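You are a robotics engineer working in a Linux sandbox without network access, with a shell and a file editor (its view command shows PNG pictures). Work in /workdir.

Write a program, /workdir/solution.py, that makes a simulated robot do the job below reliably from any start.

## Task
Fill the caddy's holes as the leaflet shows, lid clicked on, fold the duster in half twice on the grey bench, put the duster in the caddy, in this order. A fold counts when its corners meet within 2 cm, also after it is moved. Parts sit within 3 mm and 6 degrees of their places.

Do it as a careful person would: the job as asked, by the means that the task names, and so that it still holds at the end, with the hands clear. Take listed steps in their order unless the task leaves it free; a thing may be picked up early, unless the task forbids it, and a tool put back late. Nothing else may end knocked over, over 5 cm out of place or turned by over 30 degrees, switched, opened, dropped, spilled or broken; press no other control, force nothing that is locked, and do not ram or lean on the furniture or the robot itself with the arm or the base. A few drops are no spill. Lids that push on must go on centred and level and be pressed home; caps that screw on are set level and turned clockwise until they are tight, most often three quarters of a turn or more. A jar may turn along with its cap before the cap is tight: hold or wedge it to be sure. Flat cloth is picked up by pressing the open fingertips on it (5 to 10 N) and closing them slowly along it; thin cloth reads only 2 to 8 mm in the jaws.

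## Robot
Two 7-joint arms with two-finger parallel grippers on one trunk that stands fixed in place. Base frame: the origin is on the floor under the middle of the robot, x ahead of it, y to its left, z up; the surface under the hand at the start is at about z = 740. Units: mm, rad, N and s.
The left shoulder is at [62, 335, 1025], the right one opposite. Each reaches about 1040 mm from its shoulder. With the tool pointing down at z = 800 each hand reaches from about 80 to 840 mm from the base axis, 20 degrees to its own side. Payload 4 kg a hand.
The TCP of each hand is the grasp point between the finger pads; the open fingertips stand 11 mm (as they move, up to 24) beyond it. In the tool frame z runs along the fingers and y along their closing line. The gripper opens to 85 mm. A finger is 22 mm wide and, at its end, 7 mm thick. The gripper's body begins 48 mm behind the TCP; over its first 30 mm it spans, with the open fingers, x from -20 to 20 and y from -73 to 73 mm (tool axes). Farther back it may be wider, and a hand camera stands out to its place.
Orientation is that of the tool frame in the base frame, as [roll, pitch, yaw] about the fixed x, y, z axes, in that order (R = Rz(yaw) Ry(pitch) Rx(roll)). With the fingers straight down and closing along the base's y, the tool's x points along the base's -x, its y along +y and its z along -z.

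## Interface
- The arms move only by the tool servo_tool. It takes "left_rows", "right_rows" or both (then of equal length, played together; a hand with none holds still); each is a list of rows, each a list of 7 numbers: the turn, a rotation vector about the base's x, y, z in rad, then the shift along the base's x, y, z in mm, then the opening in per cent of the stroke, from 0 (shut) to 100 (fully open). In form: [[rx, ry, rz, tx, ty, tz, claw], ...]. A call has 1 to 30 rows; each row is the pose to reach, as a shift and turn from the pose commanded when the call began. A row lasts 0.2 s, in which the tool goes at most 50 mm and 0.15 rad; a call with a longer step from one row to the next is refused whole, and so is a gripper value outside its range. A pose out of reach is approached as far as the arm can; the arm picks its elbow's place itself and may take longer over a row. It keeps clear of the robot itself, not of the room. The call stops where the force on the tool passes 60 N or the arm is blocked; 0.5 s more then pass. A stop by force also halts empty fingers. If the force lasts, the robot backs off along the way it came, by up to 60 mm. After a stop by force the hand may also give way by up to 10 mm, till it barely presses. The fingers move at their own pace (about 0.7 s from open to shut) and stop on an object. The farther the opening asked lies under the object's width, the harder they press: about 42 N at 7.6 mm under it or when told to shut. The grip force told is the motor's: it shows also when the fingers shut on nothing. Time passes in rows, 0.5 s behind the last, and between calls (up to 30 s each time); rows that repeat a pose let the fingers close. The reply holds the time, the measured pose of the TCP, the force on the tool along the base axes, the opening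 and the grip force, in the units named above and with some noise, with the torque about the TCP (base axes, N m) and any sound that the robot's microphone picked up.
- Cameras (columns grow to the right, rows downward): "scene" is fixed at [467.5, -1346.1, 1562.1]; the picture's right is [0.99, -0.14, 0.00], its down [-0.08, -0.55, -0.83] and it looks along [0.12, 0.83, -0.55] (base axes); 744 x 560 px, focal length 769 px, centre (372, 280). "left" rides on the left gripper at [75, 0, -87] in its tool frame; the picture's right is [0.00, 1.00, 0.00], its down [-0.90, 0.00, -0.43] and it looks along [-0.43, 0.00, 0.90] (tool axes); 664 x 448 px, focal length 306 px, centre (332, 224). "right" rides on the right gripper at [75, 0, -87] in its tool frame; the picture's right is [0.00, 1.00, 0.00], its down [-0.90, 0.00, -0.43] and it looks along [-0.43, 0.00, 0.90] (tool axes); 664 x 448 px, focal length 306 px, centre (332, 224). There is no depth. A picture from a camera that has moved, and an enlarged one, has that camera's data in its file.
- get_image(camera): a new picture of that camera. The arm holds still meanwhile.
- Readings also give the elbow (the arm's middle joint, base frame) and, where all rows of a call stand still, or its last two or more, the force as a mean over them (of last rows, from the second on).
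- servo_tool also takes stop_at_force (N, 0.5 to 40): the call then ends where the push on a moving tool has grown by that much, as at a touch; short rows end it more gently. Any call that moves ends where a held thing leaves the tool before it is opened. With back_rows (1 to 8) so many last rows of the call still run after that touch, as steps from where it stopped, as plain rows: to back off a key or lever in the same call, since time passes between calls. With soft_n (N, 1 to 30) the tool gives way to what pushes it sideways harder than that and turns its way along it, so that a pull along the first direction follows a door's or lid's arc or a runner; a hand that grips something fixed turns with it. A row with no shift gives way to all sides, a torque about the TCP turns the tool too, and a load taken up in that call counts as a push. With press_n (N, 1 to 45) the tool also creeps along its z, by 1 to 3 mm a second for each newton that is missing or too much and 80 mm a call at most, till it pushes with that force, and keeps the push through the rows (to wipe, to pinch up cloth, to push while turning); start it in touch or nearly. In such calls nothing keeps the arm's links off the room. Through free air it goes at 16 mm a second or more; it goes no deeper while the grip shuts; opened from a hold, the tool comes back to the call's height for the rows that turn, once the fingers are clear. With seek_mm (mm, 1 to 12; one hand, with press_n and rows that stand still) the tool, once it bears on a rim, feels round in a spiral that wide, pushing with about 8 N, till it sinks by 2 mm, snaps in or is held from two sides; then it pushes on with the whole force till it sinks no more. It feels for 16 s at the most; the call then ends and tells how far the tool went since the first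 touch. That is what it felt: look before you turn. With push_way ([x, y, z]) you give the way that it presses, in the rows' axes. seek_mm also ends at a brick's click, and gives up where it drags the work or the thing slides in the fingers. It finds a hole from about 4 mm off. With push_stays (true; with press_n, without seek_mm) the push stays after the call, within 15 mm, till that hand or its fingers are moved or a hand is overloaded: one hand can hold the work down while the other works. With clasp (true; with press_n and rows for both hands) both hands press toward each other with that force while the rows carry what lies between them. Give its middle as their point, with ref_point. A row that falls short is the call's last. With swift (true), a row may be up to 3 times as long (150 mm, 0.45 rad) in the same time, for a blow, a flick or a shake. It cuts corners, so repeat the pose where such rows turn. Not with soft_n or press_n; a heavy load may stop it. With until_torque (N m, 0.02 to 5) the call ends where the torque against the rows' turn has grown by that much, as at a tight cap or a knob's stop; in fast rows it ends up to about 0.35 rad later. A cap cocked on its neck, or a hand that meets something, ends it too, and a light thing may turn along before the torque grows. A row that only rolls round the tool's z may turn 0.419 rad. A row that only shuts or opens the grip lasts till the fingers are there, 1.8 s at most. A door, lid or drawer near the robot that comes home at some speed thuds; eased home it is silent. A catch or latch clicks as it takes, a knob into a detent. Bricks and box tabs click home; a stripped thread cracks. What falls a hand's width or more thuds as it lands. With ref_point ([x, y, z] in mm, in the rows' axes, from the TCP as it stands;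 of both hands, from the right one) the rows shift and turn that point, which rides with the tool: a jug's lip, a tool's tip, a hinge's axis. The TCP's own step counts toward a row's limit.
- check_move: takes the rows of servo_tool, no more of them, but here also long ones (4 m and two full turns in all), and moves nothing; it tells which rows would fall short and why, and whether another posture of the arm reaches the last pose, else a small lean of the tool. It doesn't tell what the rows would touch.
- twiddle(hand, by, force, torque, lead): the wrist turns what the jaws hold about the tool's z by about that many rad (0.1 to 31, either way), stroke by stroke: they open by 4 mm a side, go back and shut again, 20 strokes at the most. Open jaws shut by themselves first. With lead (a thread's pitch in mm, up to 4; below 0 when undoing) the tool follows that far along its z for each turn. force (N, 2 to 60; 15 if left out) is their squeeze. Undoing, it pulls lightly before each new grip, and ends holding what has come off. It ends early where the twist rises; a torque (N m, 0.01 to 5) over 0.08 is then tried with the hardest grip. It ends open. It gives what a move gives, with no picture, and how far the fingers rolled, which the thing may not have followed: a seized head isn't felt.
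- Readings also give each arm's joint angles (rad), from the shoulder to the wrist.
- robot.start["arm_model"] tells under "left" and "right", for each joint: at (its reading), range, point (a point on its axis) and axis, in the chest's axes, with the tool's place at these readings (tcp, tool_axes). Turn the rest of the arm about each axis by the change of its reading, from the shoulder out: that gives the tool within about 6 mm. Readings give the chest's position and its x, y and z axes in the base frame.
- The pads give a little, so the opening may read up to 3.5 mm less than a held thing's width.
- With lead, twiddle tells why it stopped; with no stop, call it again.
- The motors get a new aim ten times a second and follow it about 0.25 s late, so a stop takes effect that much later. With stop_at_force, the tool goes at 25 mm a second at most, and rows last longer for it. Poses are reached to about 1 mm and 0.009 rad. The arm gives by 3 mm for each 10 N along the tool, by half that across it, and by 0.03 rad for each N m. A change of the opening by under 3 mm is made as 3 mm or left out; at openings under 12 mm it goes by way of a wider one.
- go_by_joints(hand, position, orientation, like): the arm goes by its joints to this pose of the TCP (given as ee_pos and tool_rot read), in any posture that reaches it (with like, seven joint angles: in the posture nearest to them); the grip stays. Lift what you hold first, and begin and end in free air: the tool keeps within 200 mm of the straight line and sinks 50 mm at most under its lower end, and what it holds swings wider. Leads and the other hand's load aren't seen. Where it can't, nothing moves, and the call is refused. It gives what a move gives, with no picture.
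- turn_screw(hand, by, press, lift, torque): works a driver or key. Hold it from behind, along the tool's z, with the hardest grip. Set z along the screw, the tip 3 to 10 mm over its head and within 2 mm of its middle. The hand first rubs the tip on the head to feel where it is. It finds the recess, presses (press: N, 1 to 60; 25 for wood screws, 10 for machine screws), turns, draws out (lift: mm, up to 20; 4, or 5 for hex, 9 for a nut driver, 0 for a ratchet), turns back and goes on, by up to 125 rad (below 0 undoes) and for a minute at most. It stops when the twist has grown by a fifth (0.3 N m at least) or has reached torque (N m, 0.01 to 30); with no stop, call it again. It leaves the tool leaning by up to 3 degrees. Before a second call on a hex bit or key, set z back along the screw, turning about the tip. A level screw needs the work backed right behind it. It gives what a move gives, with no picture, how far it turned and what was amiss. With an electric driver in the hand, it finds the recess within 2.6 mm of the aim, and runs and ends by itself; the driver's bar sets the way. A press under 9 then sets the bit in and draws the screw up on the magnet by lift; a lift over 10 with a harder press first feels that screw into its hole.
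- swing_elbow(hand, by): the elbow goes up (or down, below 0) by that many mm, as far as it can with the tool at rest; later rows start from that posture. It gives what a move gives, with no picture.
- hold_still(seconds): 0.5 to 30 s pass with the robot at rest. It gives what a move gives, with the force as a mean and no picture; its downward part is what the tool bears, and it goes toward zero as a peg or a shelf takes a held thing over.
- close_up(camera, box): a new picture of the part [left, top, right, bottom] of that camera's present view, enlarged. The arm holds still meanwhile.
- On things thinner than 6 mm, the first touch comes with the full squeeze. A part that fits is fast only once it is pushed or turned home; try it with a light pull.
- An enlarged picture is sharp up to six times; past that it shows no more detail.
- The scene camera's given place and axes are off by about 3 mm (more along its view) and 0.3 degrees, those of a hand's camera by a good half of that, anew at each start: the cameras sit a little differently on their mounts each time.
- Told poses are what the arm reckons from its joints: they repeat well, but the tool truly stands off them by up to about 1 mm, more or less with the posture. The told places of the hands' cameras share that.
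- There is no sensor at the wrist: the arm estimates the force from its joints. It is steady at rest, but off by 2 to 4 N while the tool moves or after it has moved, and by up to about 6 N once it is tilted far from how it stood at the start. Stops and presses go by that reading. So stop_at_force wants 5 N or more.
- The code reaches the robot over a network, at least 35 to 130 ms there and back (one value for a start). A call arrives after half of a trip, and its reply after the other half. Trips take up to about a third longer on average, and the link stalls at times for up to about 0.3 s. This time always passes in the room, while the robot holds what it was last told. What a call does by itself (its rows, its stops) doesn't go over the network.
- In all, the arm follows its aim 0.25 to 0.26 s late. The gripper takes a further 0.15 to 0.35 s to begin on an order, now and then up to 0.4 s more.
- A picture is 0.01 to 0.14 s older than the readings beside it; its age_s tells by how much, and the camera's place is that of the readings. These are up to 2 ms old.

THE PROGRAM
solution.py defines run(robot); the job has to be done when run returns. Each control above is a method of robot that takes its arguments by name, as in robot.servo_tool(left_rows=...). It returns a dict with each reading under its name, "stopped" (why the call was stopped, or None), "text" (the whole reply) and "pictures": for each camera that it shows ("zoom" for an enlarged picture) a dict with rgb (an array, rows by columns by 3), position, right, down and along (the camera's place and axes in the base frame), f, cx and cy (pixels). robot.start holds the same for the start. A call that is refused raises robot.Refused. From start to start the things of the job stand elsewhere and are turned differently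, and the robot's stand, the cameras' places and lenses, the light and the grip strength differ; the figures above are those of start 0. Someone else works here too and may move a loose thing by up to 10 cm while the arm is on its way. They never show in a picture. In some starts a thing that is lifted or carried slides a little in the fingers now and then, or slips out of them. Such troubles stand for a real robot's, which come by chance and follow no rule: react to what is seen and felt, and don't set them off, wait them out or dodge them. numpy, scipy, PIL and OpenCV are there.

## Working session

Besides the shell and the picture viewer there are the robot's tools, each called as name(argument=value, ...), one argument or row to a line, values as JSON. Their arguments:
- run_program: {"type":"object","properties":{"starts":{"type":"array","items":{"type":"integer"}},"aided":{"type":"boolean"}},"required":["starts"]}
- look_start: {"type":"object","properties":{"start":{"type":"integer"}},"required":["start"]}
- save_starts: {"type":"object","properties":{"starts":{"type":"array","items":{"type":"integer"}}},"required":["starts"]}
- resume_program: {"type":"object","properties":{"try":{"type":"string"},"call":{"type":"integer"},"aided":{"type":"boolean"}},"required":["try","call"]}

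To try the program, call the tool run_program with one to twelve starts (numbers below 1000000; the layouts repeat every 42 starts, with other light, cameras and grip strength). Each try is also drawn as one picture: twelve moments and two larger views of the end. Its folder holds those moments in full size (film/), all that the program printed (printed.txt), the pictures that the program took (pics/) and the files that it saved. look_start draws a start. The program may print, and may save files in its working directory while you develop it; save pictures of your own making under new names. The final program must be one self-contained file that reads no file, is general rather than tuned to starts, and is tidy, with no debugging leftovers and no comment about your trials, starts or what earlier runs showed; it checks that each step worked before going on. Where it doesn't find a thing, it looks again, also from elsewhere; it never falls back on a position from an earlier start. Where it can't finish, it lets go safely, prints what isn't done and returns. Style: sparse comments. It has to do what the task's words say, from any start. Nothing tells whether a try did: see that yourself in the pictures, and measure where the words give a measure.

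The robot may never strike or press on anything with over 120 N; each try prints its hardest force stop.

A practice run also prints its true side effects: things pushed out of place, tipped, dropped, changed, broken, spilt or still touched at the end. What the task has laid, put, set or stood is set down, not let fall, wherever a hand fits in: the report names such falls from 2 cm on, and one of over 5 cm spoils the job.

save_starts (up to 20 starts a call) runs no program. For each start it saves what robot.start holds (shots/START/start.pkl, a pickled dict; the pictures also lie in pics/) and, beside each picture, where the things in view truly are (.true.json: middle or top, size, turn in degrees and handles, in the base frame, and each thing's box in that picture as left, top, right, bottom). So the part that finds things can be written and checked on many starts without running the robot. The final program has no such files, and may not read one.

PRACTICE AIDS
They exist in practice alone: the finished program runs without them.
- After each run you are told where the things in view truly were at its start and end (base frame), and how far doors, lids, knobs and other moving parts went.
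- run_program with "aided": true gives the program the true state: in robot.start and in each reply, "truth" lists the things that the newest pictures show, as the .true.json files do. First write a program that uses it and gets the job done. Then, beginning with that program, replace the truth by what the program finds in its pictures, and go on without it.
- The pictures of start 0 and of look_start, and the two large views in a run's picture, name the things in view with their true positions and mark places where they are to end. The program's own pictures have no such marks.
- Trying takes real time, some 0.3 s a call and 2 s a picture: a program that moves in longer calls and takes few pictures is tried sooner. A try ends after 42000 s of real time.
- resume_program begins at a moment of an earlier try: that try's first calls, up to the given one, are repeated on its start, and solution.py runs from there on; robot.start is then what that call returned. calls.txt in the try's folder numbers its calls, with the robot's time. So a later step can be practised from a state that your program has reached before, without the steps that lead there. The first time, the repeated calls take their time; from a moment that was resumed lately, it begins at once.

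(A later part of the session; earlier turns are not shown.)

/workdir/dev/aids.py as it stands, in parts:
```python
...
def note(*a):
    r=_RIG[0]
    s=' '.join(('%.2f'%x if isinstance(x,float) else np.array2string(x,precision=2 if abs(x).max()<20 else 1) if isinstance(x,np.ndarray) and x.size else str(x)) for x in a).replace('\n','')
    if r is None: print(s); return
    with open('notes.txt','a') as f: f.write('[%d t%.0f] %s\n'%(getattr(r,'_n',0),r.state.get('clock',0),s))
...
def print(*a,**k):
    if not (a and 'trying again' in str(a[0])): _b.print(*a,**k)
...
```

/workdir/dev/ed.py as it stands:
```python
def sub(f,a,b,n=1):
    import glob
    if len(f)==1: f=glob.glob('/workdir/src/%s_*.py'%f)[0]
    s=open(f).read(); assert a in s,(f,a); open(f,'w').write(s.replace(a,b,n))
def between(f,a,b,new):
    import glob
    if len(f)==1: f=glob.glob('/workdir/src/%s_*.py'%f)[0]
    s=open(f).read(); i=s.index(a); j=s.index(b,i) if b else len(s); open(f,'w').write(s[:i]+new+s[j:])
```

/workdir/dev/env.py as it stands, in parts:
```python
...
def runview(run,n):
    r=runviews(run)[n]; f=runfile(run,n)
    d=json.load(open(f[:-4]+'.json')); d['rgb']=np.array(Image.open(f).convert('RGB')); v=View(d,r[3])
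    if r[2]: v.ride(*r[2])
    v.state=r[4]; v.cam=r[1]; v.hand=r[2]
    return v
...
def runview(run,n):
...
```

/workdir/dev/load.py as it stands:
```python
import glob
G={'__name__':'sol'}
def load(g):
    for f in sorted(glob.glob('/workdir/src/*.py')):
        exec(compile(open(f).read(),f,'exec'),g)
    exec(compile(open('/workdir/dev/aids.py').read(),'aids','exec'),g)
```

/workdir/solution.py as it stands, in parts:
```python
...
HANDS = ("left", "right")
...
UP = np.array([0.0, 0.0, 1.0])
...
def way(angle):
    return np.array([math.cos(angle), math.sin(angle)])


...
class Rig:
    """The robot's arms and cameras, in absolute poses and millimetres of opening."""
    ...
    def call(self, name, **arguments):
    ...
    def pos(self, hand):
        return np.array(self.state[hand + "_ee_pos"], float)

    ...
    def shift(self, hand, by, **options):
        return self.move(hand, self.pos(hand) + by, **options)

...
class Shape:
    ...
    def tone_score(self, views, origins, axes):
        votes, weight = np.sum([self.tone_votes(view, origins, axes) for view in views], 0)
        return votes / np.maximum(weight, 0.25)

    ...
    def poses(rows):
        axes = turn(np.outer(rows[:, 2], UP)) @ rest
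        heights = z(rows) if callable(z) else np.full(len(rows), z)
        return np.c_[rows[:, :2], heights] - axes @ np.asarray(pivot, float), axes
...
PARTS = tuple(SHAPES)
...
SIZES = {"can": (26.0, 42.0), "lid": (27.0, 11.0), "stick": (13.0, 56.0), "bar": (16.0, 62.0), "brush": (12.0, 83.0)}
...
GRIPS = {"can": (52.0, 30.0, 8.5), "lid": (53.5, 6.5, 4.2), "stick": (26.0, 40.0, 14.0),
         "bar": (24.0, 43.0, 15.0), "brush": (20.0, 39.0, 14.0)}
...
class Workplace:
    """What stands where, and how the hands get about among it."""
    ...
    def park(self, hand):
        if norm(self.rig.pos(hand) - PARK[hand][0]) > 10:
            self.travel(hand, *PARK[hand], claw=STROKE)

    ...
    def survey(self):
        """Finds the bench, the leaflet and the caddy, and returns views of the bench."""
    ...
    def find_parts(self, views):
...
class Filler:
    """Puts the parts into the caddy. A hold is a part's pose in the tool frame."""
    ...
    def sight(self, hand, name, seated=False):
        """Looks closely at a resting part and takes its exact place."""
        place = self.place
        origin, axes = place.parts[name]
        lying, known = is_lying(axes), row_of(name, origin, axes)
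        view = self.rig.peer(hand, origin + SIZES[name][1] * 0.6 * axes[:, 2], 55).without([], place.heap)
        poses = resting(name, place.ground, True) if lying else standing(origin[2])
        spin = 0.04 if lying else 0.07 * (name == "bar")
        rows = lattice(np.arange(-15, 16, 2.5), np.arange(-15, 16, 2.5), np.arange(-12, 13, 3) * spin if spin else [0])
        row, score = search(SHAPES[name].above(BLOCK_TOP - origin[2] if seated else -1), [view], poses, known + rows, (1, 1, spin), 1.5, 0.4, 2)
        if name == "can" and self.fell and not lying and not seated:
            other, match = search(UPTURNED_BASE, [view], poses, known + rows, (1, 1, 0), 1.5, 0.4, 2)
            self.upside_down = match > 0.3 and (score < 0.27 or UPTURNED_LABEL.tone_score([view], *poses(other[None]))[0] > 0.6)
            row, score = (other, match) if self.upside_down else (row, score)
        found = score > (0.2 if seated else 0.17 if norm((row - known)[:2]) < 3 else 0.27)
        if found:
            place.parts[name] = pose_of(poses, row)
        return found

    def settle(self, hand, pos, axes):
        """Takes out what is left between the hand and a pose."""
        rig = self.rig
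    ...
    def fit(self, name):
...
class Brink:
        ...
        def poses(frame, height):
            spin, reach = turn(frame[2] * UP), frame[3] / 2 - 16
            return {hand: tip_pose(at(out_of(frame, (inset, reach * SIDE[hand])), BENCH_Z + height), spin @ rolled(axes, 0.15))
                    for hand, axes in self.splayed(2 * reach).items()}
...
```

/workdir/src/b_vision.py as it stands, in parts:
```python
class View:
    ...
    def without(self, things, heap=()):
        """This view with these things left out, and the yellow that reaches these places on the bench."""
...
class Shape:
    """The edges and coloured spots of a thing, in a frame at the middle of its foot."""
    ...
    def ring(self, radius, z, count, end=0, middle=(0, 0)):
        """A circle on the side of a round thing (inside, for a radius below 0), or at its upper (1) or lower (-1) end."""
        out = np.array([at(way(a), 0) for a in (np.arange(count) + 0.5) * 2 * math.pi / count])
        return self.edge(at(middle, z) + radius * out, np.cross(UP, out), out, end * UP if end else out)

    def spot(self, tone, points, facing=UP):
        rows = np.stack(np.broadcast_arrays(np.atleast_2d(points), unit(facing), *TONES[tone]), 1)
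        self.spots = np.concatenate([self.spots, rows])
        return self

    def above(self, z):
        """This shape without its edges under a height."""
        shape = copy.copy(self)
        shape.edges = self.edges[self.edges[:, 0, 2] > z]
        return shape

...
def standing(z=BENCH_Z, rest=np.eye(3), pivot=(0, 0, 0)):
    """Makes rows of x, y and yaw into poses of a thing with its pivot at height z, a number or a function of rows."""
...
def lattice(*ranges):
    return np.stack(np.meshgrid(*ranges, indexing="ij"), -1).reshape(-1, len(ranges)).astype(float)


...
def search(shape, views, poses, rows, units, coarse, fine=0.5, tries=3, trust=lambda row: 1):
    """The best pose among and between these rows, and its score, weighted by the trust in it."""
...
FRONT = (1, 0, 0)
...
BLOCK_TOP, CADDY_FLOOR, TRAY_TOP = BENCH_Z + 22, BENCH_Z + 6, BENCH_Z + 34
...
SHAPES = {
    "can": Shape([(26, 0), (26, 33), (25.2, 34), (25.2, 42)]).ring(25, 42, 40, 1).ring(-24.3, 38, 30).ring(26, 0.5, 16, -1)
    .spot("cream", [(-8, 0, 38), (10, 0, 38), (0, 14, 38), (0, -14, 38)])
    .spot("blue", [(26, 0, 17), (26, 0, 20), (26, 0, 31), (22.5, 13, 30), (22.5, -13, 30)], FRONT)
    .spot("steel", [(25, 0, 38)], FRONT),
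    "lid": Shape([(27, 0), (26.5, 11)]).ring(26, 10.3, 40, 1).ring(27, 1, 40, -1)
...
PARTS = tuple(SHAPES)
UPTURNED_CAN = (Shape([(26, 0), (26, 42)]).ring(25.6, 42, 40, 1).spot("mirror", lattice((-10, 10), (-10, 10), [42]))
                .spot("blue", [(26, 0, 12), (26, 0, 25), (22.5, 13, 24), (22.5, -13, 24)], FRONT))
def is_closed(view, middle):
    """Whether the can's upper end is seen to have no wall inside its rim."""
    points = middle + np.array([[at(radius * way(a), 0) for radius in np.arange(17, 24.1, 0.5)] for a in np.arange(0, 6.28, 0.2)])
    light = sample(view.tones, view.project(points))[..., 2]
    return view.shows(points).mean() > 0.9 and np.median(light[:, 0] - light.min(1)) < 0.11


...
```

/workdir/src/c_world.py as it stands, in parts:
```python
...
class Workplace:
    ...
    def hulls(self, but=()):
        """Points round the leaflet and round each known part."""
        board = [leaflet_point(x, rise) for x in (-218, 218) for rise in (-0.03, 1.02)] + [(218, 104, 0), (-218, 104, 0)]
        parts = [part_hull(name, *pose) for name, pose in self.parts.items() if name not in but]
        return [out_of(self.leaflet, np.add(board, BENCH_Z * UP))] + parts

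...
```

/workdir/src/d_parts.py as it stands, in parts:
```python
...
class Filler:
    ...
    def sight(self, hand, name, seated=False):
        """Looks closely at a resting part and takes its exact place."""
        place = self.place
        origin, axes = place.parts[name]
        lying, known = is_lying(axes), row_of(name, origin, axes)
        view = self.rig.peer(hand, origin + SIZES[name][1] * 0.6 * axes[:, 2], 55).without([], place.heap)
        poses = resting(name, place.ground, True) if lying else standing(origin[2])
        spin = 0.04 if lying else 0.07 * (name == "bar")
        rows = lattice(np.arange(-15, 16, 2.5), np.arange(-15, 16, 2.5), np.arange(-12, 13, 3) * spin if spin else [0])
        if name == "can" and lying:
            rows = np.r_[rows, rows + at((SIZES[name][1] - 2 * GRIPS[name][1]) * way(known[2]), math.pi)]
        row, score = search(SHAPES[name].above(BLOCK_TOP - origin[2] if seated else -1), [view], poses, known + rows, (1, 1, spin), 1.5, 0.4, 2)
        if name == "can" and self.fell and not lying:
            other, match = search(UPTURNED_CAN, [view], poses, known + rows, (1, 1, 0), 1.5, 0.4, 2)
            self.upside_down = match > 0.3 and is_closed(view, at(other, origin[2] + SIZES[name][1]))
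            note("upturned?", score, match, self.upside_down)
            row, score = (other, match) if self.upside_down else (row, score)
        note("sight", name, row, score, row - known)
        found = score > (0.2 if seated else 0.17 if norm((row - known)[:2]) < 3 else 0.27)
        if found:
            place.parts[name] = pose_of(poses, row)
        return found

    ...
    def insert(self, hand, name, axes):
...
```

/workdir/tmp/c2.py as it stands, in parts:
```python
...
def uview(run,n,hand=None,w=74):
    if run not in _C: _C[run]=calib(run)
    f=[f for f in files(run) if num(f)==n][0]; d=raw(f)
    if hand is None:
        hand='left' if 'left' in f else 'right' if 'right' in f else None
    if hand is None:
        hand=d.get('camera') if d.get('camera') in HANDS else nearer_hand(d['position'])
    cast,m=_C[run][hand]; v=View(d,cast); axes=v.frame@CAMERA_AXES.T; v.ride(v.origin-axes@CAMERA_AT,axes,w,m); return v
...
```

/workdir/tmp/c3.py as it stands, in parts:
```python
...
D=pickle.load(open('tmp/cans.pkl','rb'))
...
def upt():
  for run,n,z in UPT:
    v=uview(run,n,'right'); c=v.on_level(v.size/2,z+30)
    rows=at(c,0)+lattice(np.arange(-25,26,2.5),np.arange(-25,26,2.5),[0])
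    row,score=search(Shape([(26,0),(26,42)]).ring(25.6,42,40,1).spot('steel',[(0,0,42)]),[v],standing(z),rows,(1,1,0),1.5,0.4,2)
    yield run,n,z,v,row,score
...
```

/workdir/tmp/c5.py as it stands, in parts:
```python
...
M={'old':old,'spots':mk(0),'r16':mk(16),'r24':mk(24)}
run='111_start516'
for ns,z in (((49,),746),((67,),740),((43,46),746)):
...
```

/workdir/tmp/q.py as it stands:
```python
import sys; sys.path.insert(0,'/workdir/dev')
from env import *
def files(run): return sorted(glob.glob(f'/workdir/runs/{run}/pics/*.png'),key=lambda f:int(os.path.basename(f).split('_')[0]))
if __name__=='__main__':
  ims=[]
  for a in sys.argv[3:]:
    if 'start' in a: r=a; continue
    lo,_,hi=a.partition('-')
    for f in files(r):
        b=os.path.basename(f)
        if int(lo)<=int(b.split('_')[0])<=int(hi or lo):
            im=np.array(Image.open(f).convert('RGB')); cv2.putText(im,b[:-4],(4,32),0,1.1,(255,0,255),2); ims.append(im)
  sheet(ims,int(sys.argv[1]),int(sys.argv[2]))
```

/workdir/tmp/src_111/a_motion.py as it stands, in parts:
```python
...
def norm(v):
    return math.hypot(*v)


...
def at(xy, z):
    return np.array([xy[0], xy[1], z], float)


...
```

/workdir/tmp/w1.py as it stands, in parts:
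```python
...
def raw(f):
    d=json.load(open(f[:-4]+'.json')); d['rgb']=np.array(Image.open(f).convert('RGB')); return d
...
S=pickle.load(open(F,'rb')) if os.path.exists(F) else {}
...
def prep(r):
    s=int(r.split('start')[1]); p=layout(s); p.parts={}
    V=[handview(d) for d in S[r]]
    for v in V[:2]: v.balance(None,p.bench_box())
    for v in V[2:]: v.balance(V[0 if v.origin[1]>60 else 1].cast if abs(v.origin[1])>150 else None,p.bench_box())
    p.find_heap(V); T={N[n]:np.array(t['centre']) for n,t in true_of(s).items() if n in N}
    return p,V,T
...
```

```bash
cd /workdir && cat > tmp/c6.py <<'E'
import sys; sys.path.insert(0,'/workdir/tmp')
from w1 import *
old=Shape([(26, 0), (26, 33), (25.2, 34), (25.2, 42)]).ring(25, 42, 40, 1).ring(-24.3, 38, 30).ring(26, 0.5, 16, -1).spot("cream", [(-8, 0, 38), (10, 0, 38), (0, 14, 38), (0, -14, 38)]).spot("blue", [(26, 0, 15), (26, 0, 28), (22.5, 13, 22), (22.5, -13, 22), (26, 0, 5)], FRONT).spot("steel", [(25, 0, 38)], FRONT)
S.clear()
def two(r):
    fs=[f for f in files(r) if '/000_' not in f and ('left' in f or 'right' in f)][:4]
    if len(fs)<4 or int(os.path.basename(fs[-1])[:3])>25: return None
    S[r]=[raw(f) for f in fs]
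    p,V,T=prep(r); del S[r]; V=[v.without(p.hulls(),p.heap) for v in V]; o=[]
    for s in (old,SHAPES['can'],UPTURNED_CAN):
        for k in ('can','lid'):
            rows=at(T[k],0)+lattice(np.arange(-20,21,4),np.arange(-20,21,4),[0])
            o.append(search(s,V,standing(),rows,(1,1,0),3,1.2)[1])
    return r,o
if __name__=='__main__':
    import multiprocessing as mp
    R=[d.split('/')[-1] for p in ('086','097','101','104','105','106','110','111') for d in sorted(glob.glob('runs/%s_start*'%p))]
    O=[o for o in mp.Pool(2).map(two,R) if o]; A=np.array([o[1] for o in O]); np.set_printoptions(precision=2)
    print(len(A)); print(np.percentile(np.c_[A,A[:,0]-A[:,1],A[:,2]-A[:,3]],[0,3,10,50,90,97,100],axis=0))
    for i in np.argsort(A[:,2]-A[:,3])[:5]: print(O[i][0],A[i])
E
time python3 tmp/c6.py; cat > tmp/c7.py <<'E'
import sys; sys.path.insert(0,'/workdir/tmp')
from c3 import *
for run,n,z,v,row,score in upt():
    r,s=search(UPTURNED_CAN,[v],standing(z),at(row,0)+[4,3,0]+lattice(np.arange(-15,16,2.5),np.arange(-15,16,2.5),[0]),(1,1,0),1.5,0.4,2)
    print(run,n,round(s,2),is_closed(v,at(r,z+42)))
    if n in (100,35):
        for ns in ([(103,),(143,),(180,)] if n==100 else [(30,32),(39,),(42,44)]):
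            V=[uview(run,k,None,85) for k in ns]
            print('   wide',ns,[round(search(sh,V,standing(z),at(row,0)+lattice(np.arange(-20,21,4),np.arange(-20,21,4),[0]),(1,1,0),3,1.2)[1],2) for sh in (SHAPES['can'],UPTURNED_CAN)])
X=[]
for run,n,row,s in D[::3]:
    v=runview(run,n); z=746 if s else 740; rows=at(row,0)+[4,3,0]+lattice(np.arange(-15,16,2.5),np.arange(-15,16,2.5),[0])
    r,m=search(UPTURNED_CAN,[v],standing(z),rows,(1,1,0),1.5,0.4,2)
    a,sa=search(SHAPES['can'].above(BLOCK_TOP-z if s else -1),[v],standing(z),rows,(1,1,0),1.5,0.4,2)
    X.append((is_closed(v,at(r,z+42)),sa,norm((a-row)[:2])))
print(np.min(X,0),np.max(X,0))
E
python3 tmp/c7.py
```

```text
94
[[ 0.35  0.1   0.31  0.1   0.36  0.14 -0.02 -0.08]
 [ 0.39  0.13  0.38  0.13  0.38  0.18  0.03  0.03]
 [ 0.43  0.16  0.44  0.16  0.43  0.21  0.12  0.16]
 [ 0.51  0.21  0.54  0.21  0.51  0.26  0.29  0.3 ]
 [ 0.57  0.31  0.61  0.31  0.59  0.37  0.37  0.4 ]
 [ 0.62  0.48  0.65  0.48  0.64  0.51  0.45  0.49]
 [ 0.72  0.51  0.72  0.52  0.68  0.55  0.58  0.58]]
086_start108 [0.46 0.48 0.44 0.52 0.5  0.54]
104_start444 [0.53 0.51 0.48 0.51 0.57 0.55]
097_start234 [0.48 0.45 0.45 0.45 0.54 0.46]
111_start518 [0.5  0.44 0.47 0.44 0.53 0.43]
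105_start486 [0.47 0.47 0.51 0.47 0.51 0.51]
111_start516 82 0.61 True
111_start516 100 0.37 True
   wide (103,) [0.55, 0.56]
   wide (143,) [0.37, 0.43]
   wide (180,) [0.42, 0.47]
111_start516 104 0.51 True
111_start516 117 0.71 True
111_start516 154 0.51 True
111_start516 191 0.81 True
094_start33 35 0.64 True
   wide (30, 32) [0.53, 0.73]
   wide (39,) [0.47, 0.67]
   wide (42, 44) [0.44, 0.63]
094_start33 37 0.64 True
[0.   0.32 0.01] [0.   0.73 1.93]
real	0m57.578s
user	1m42.664s
sys	0m2.091s
```

```bash
cd /workdir && python3 - <<'E'
s=open('tmp/c6.py').read()
s=s.replace("S.clear()","""S.clear()
def mk(blue,mirror=()):
    s=Shape([(26, 0), (26, 33), (25.2, 34), (25.2, 42)]).ring(25, 42, 40, 1).ring(-24.3, 38, 30).ring(26, 0.5, 16, -1).spot("cream", [(-8, 0, 38), (10, 0, 38), (0, 14, 38), (0, -14, 38)]).spot("blue",blue, FRONT).spot("steel", [(25, 0, 38)], FRONT)
    return s.spot('mirror',mirror,FRONT) if mirror else s
MS=[old,mk([(26, 0, 16), (26, 0, 28), (22.5, 13, 19), (22.5, -13, 19), (26, 0, 31)]),mk([(26, 0, 16), (26, 0, 28), (22.5, 13, 19), (22.5, -13, 19), (26, 0, 31)],[(26,0,10.5)]),mk([(26, 0, 16), (26, 0, 20),(26,0,28), (22.5, 13, 19), (22.5, -13, 19), (25.5, 5, 31),(25.5,-5,31)])]
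""").replace("for s in (old,SHAPES['can'],UPTURNED_CAN)","for s in MS").replace("np.c_[A,A[:,0]-A[:,1],A[:,2]-A[:,3]]","np.c_[A,A[:,::2]-A[:,1::2]]")
open('tmp/c6.py','w').write(s)
s=open('tmp/c5.py').read().replace("run='111_start516'","import c6; M=dict(enumerate(c6.MS))\nrun='111_start516'"); open('tmp/c5.py','w').write(s)
E
python3 tmp/c6.py; python3 tmp/c5.py
```

```text
94
[[ 0.35  0.1   0.34  0.1   0.34  0.12  0.31  0.09 -0.02 -0.05 -0.07 -0.08]
 [ 0.39  0.13  0.39  0.13  0.41  0.14  0.35  0.12  0.03  0.04  0.02  0.06]
 [ 0.43  0.16  0.45  0.16  0.45  0.18  0.42  0.14  0.12  0.17  0.16  0.18]
 [ 0.51  0.21  0.54  0.21  0.52  0.23  0.53  0.19  0.29  0.31  0.27  0.31]
 [ 0.57  0.31  0.61  0.31  0.6   0.32  0.61  0.29  0.37  0.41  0.38  0.43]
 [ 0.62  0.48  0.68  0.48  0.67  0.5   0.66  0.44  0.45  0.5   0.48  0.5 ]
 [ 0.72  0.51  0.72  0.53  0.72  0.54  0.72  0.52  0.58  0.58  0.57  0.6 ]]
086_start108 [0.46 0.48 0.47 0.52 0.46 0.53 0.44 0.52]
104_start444 [0.53 0.51 0.54 0.53 0.5  0.54 0.5  0.49]
105_start486 [0.47 0.47 0.51 0.47 0.52 0.48 0.5  0.44]
097_start234 [0.48 0.45 0.49 0.45 0.48 0.47 0.46 0.42]
111_start518 [0.5  0.44 0.5  0.44 0.47 0.45 0.48 0.4 ]
(49,) 0 [ 618.89 -404.79    3.3 ] 0.369 | flipped [ 637.07 -401.7     6.45] 0.254 top px [340. 311.]
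(49,) 1 [ 618.89 -404.79    3.3 ] 0.428 | flipped [ 637.07 -401.72    6.45] 0.221 top px [340. 311.]
(49,) 2 [ 618.89 -404.79    3.3 ] 0.428 | flipped [ 637.07 -401.72    6.45] 0.209 top px [340. 311.]
(49,) 3 [ 618.89 -404.78    3.3 ] 0.425 | flipped [ 637.1  -401.73    6.45] 0.203 top px [340. 311.]
(67,) 0 [339.35 162.36   2.96] 0.317 | flipped [356.7  159.43   6.11] 0.269 top px [330. 297.]
(67,) 1 [356.89 159.37   6.09] 0.367 | flipped [339.33 162.39   9.24] 0.317 top px [329. 127.]
(67,) 2 [356.89 159.37   6.09] 0.367 | flipped [339.33 162.38   9.24] 0.282 top px [329. 127.]
(67,) 3 [356.89 159.37   6.09] 0.367 | flipped [339.33 162.38   9.24] 0.256 top px [329. 127.]
(43, 46) 0 [ 636.53 -400.22    0.16] 0.397 | flipped [ 617.92 -403.13    3.3 ] 0.307 top px [326. 182.]
(43, 46) 1 [ 617.94 -403.13    3.3 ] 0.397 | flipped [ 636.95 -400.09    6.48] 0.334 top px [351. 212.]
(43, 46) 2 [ 617.94 -403.13    3.3 ] 0.409 | flipped [ 636.95 -400.09    6.48] 0.311 top px [351. 212.]
(43, 46) 3 [ 617.91 -403.13    3.3 ] 0.367 | flipped [ 636.53 -400.37    6.44] 0.276 top px [351. 212.]
```

```bash
cd /workdir && python3 - <<'E'
import sys; sys.path.insert(0,'dev')
from ed import *
sub('b','[(26, 0, 17), (26, 0, 20), (26, 0, 31), (22.5, 13, 30), (22.5, -13, 30)]','[(26, 0, 16), (26, 0, 28), (22.5, 13, 19), (22.5, -13, 19), (26, 0, 31)]')
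sub('b','UPTURNED_CAN = (','LABEL_TOP = Shape([(26, 0), (26, 42)]).spot("blue", [at(26 * way(angle), 31) for angle in (-0.5, 0, 0.5)], FRONT)\nUPTURNED_CAN = (')
between('d','''        if name == "can" and lying:''','''        row, score = search(SHAPES[name].above(''','')
sub('d','''else 0.27)
        if found:
''','''else 0.27)
        if name == "can" and lying:
            ends = np.array([row, row + at((SIZES[name][1] - 2 * GRIPS[name][1]) * way(row[2]), math.pi)])
            row = ends[LABEL_TOP.tone_score([view], *poses(ends)).argmax()]
            note("ends", LABEL_TOP.tone_score([view], *poses(ends)))
        if found:
''')
E
cat > tmp/c8.py <<'E'
import sys; sys.path.insert(0,'/workdir/tmp')
from w1 import *
S.clear()
def two(r):
    fs=[f for f in files(r) if '/000_' not in f and ('left' in f or 'right' in f)][:4]
    if len(fs)<4 or int(os.path.basename(fs[-1])[:3])>25: return None
    S[r]=[raw(f) for f in fs]
    p,V,T=prep(r); del S[r]; p.find_parts(V)
    return r,[round(norm((p.parts[n][0]-T[n])[:2]),1) if n in p.parts else None for n in PARTS]
if __name__=='__main__':
    import multiprocessing as mp
    R=[d.split('/')[-1] for p in ('086','097','101','104','105','106','110','111') for d in sorted(glob.glob('runs/%s_start*'%p))]
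    O=[o for o in mp.Pool(2).map(two,R) if o]
    print(len(O),[o for o in O if any(e is None or e>8 for e in o[1])])
E
time python3 tmp/c8.py
cat > tmp/stub_can.py <<'E'
import os; os.environ['OPENBLAS_NUM_THREADS']='1'
import sys; sys.path.insert(0,'/workdir/dev')
import load; load.load(globals())
del print
def run(robot):
    rig=Rig(robot)
    for h in HANDS:
        if rig.pos(h)[2]<950: rig.shift(h,(950-rig.pos(h)[2])*UP,claw=85)
    robot.start['pictures']={h:rig.call('get_image',camera=h)['pictures'][h] for h in HANDS}
    place=Workplace(rig); place.extra=None
    place.find_parts(place.survey())
    f=Filler(place); place.parts.pop('can',None)
    seek=place.seek_part
    def seek2(name,*a):
        f.fell=name=='can' or f.fell
        return seek(name,*a)
    place.seek_part=seek2
    f.fit('can'); f.fit('lid')
    for h in HANDS: place.park(h)
    print(f.fitted)
E
cp tmp/stub_can.py solution.py
```

```text
94 [('105_start495', [2.6, 2.2, 2.2, 2.9, None])]
real	5m14.063s
user	10m1.241s
sys	0m2.318s
```

resume_program(
  try="111_start516",
  call=37,
  aided=true,
)

```text
start 516: the program ran to its end; ended at 242 s after 90 calls; force stops 0; side effects: none; picture: runs/112_start516/film.png
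truly, at the start (base frame, mm): wooden caddy middle [506.0, -410.0, 757.0], turned -80.0 degrees; blue polish can middle [457.0, -204.0, 761.0], turned -56.0 degrees; white lime stick middle [524.0, -107.0, 768.0], turned 125.0 degrees; red rouge bar middle [450.0, 48.0, 771.0], turned 20.0 degrees; dabbing brush middle [466.0, -106.0, 781.0], turned 159.0 degrees; can lid middle [442.0, 174.0, 745.0], turned -17.0 degrees; duster middle [612.0, 96.0, 759.0], its own corners [[605.0, 183.0, 741.0], [619.0, 101.0, 741.0], [616.0, -64.0, 741.0], [657.0, 104.0, 741.0]], 21% lying open; grey bench top [625.0, -180.0, 740.0], turned -90.0 degrees; caddy top [547.0, -403.0, 746.0], turned -80.0 degrees; leaflet middle [858.0, -106.0, 873.0], turned -93.0 degrees
truly, at the end (base frame, mm): wooden caddy middle [506.0, -410.0, 757.0], turned -80.0 degrees; blue polish can middle [382.0, -356.0, 767.0], turned -155.0 degrees; white lime stick middle [524.0, -107.0, 768.0], turned 125.0 degrees; red rouge bar middle [450.0, 48.0, 771.0], turned 20.0 degrees; dabbing brush middle [466.0, -106.0, 781.0], turned 159.0 degrees; can lid middle [382.0, -356.0, 786.0], turned -160.0 degrees; duster middle [612.0, 96.0, 759.0], its own corners [[605.0, 183.0, 741.0], [619.0, 101.0, 741.0], [616.0, -64.0, 741.0], [657.0, 104.0, 741.0]], 21% lying open; grey bench top [625.0, -180.0, 740.0], turned -90.0 degrees; caddy top [547.0, -403.0, 746.0], turned -80.0 degrees
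{'can', 'lid'}
```

resume_program(
  try="111_start516",
  call=65,
  aided=true,
)

```text
start 516: the program ran to its end; ended at 288 s after 84 calls; force stops 0; side effects: none; picture: runs/113_start516/film.png
truly, at the start (base frame, mm): wooden caddy middle [506.0, -410.0, 757.0], turned -80.0 degrees; blue polish can middle [457.0, -204.0, 761.0], turned -56.0 degrees; white lime stick middle [524.0, -107.0, 768.0], turned 125.0 degrees; red rouge bar middle [450.0, 48.0, 771.0], turned 20.0 degrees; dabbing brush middle [466.0, -106.0, 781.0], turned 159.0 degrees; can lid middle [442.0, 174.0, 745.0], turned -17.0 degrees; duster middle [612.0, 96.0, 759.0], its own corners [[605.0, 183.0, 741.0], [619.0, 101.0, 741.0], [616.0, -64.0, 741.0], [657.0, 104.0, 741.0]], 21% lying open; grey bench top [625.0, -180.0, 740.0], turned -90.0 degrees; caddy top [547.0, -403.0, 746.0], turned -80.0 degrees; leaflet middle [858.0, -106.0, 873.0], turned -93.0 degrees
truly, at the end (base frame, mm): wooden caddy middle [504.0, -410.0, 757.0], turned -80.0 degrees; blue polish can middle [380.0, -357.0, 767.0], turned 107.0 degrees; white lime stick middle [524.0, -107.0, 768.0], turned 125.0 degrees; red rouge bar middle [450.0, 48.0, 771.0], turned 20.0 degrees; dabbing brush middle [466.0, -106.0, 781.0], turned 159.0 degrees; can lid middle [380.0, -357.0, 786.0], turned -159.0 degrees; duster middle [612.0, 96.0, 759.0], its own corners [[605.0, 183.0, 741.0], [619.0, 101.0, 741.0], [616.0, -64.0, 741.0], [657.0, 104.0, 741.0]], 21% lying open; grey bench top [625.0, -180.0, 740.0], turned -90.0 degrees; caddy top [545.0, -402.0, 746.0], turned -80.0 degrees
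{'lid', 'can'}
```

```bash
cd /workdir && cp tmp/solution_111.py solution.py; grep -v "spot " runs/112_start516/notes.txt | cut -c1-170 | head -40; echo; grep -v "spot " runs/113_start516/notes.txt | cut -c1-170 | head -40; grep "spot brush" runs/105_start495/notes.txt | head -4; python3 tmp/r.py 8 240 111_start524 0-9999
```

```text
[6 t72] furniture [ 625.2 -179.7   -0. ] 0.52 0.79 [ 856.2 -106.6   -1.6] 0.70
[12 t78] caddy [ 506.  -410.     4.9] 0.65
[30 t120] plan can [ inf  inf  inf  inf  inf  inf  inf  inf  inf  inf  inf  inf  inf  inf  inf  inf  inf  inf  inf  4.2  inf  inf  inf  3.9 10.1 10.1 10.1  9.4 10.1 10.9]
[33 t134] sight can [ 621.3 -404.7   -3. ] 0.33 [ 2.25 -0.91  0.05]
[33 t134] ends [1. 0.]
[37 t141] grip can 51.50 22.50 [-0.01 -0.1   0.89]
[42 t158] slide can 0.00 0.00 0.57 TRUE(tool) [ 0.6 -0.8 -1.4] tilt 0 pitch 0.9
[45 t164] plan can [3.87 2.57] right True
[48 t172] upturned? 0.63 0.48 False
[48 t172] sight can [339.6 298.7   2.5] 0.63 [-0.44 -1.29  0.  ]
[52 t179] grip can 51.20 18.80 [0.13 0.6  0.43]
[55 t186] slide can 2.00 0.00 0.56 TRUE(tool) [ 1.3 -0.3 -0.2] tilt 1 pitch 0.2
[56 t186] block can [ 0.19  0.   -0.16 -0.23] 0.69 [0.69]
[60 t192] entry can [ 0.14 -0.26 -6.91] [ 0.4  0.6 -0.2]
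[61 t193] home can [-0.36 -0.06  0.29] [ 0.9 -0.7 -2. ]
[63 t197] seated? can (767.0, 0)
[64 t197] upturned? 0.74 0.65 False
[64 t197] sight can [ 382.1 -355.8   -1.4] 0.74 [-0.06  0.55  0.  ]
[64 t197] plan lid [2.44 0.29] right True
[66 t202] sight lid [441.4 174.2   0. ] 0.75 [-0.66 -0.07  0.  ]
[70 t209] grip lid 52.80 20.70 [0.97 0.31 1.09]
[73 t216] slide lid 2.00 0.00 0.68 TRUE(tool) [ 1.2 -0.   0.8] tilt 0 pitch 0.0
[74 t216] rim [0.   1.01] 0.75
[78 t223] entry lid [ 0.66 -0.56 -4.3 ] [0.8 1.3 3. ]
[78 t223] home lid [ 0.66 -0.56  3.2 ] [0.8 1.3 3. ]
[84 t233] press 8 [ 0.2  -0.44 -1.34] [-1.6  2.   8.3] 
[85 t234] press 15 [ 0.2  -0.44 -1.54] [-1.4  1.7 14.3] 
[86 t236]   >> heard: snap
[86 t236] press 22 [ 0.1  -0.64 -2.54] [-1.8  0.8 22.7] snap
[88 t238] seated? lid (786.0, 0)
[89 t238] sight lid [ 382.4 -355.7   -1.4] 0.78 [ 0.18 -0.32  0.  ]

[7 t134] furniture [ 625.4 -181.1   -0. ] 0.55 0.74 [ 855.  -108.    -1.6] 0.68
[13 t141] caddy [ 506.  -410.     4.9] 0.65
[17 t154] plan can [2.95 1.3 ] right True
[20 t163] upturned? 0.39 0.62 True
[20 t163] sight can [ 339.1 -100.5    0. ] 0.62 [ 0.79 -1.16  0.  ]
[23 t169] grip can 51.50 22.40 [-0.03 -0.19  0.39]
[27 t180] slide can -1.00 0.00 0.35 TRUE(tool) [ 0.3 -1.  -0.1] tilt 90 pitch 1.0
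[33 t196]   >> right hand out of reach, approached as far as the arm can: row 1
[36 t207] slide can 0.00 0.00 0.43 TRUE(tool) [-1.4  0.1  0.3] tilt 1 pitch 0.0
[39 t213] plan can [2.98 1.28] right True
[42 t221] upturned? 0.48 0.46 False
[42 t221] sight can [358.2 -38.5   0. ] 0.48 [-1.83  1.51  0.  ]
[46 t228] grip can 51.50 22.40 [0.13 0.49 0.19]
[49 t232] slide can 0.00 0.00 0.39 TRUE(tool) [-1.6  0.4 -0. ] tilt 0 pitch -0.0
[50 t232] block can [-0.14  0.38  0.11 -0.33] 0.74 [0.74]
[54 t239] entry can [ 1.97 -0.29 -4.1 ] [3.8 0.7 2.6]
[55 t240] home can [-2.03  0.01 -0.4 ] [0.7 2.7 3.6]
[57 t244] seated? can (767.0, 0)
[58 t244] upturned? 0.32 0.36 False
[58 t244] sight can [ 379.2 -355.5   -1.4] 0.32 [-2.86  0.14  0.  ]
[58 t244] plan lid [2.45 0.3 ] right True
[60 t249] sight lid [441.  174.3   0. ] 0.76 [-0.85  0.53  0.  ]
[64 t256] grip lid 52.80 21.40 [-0.16  0.01 -0.21]
[67 t263] slide lid 1.00 0.00 0.66 TRUE(tool) [0.9 0.4 0.2] tilt 0 pitch 0.0
[68 t263] rim [-2.9  -0.39] 0.78
[72 t270] entry lid [ 0.62  0.34 -5.4 ] [1.8 1.9 3.4]
[72 t270] home lid [0.62 0.34 2.1 ] [1.8 1.9 3.4]
[78 t279] press 8 [ 0.41 -0.13 -1.04] [-1.7  1.4  8.1] 
[79 t280] press 15 [ 0.61  0.07 -1.24] [-1.8  1.  15.1] 
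[80 t282]   >> heard: snap
[80 t282] press 22 [ 0.41  0.47 -2.54] [-0.5  1.1 20.6] snap
[82 t284] seated? lid (786.0, 0)
[83 t284] sight lid [ 379.9 -356.    -1.4] 0.78 [0.7  0.07 0.  ]
[10 t12] spot brush False [ 749.5 -134.2    0. ] 0.31
[10 t12] spot brush False [ 749.5 -134.2    0. ] 0.31
[123 t205] spot brush False [ 749.9 -135.3    0. ] 0.55
[123 t205] spot brush True [678.5 114.    5.5] 0.27
111_start524 40 [156, 267, 358, 393, 444, 578, 707, 736, 804, 829, 856, 889, 945, 983, 1010, 1041, 1077, 1109, 1228, 1256, 1285, 1333, 1363, 1408, 1437, 1463, 1493, 1570, 1621, 1646, 1672, 1712, 1735, 1769, 1782, 1795, 1822, 1852, 1878, 1904]
```

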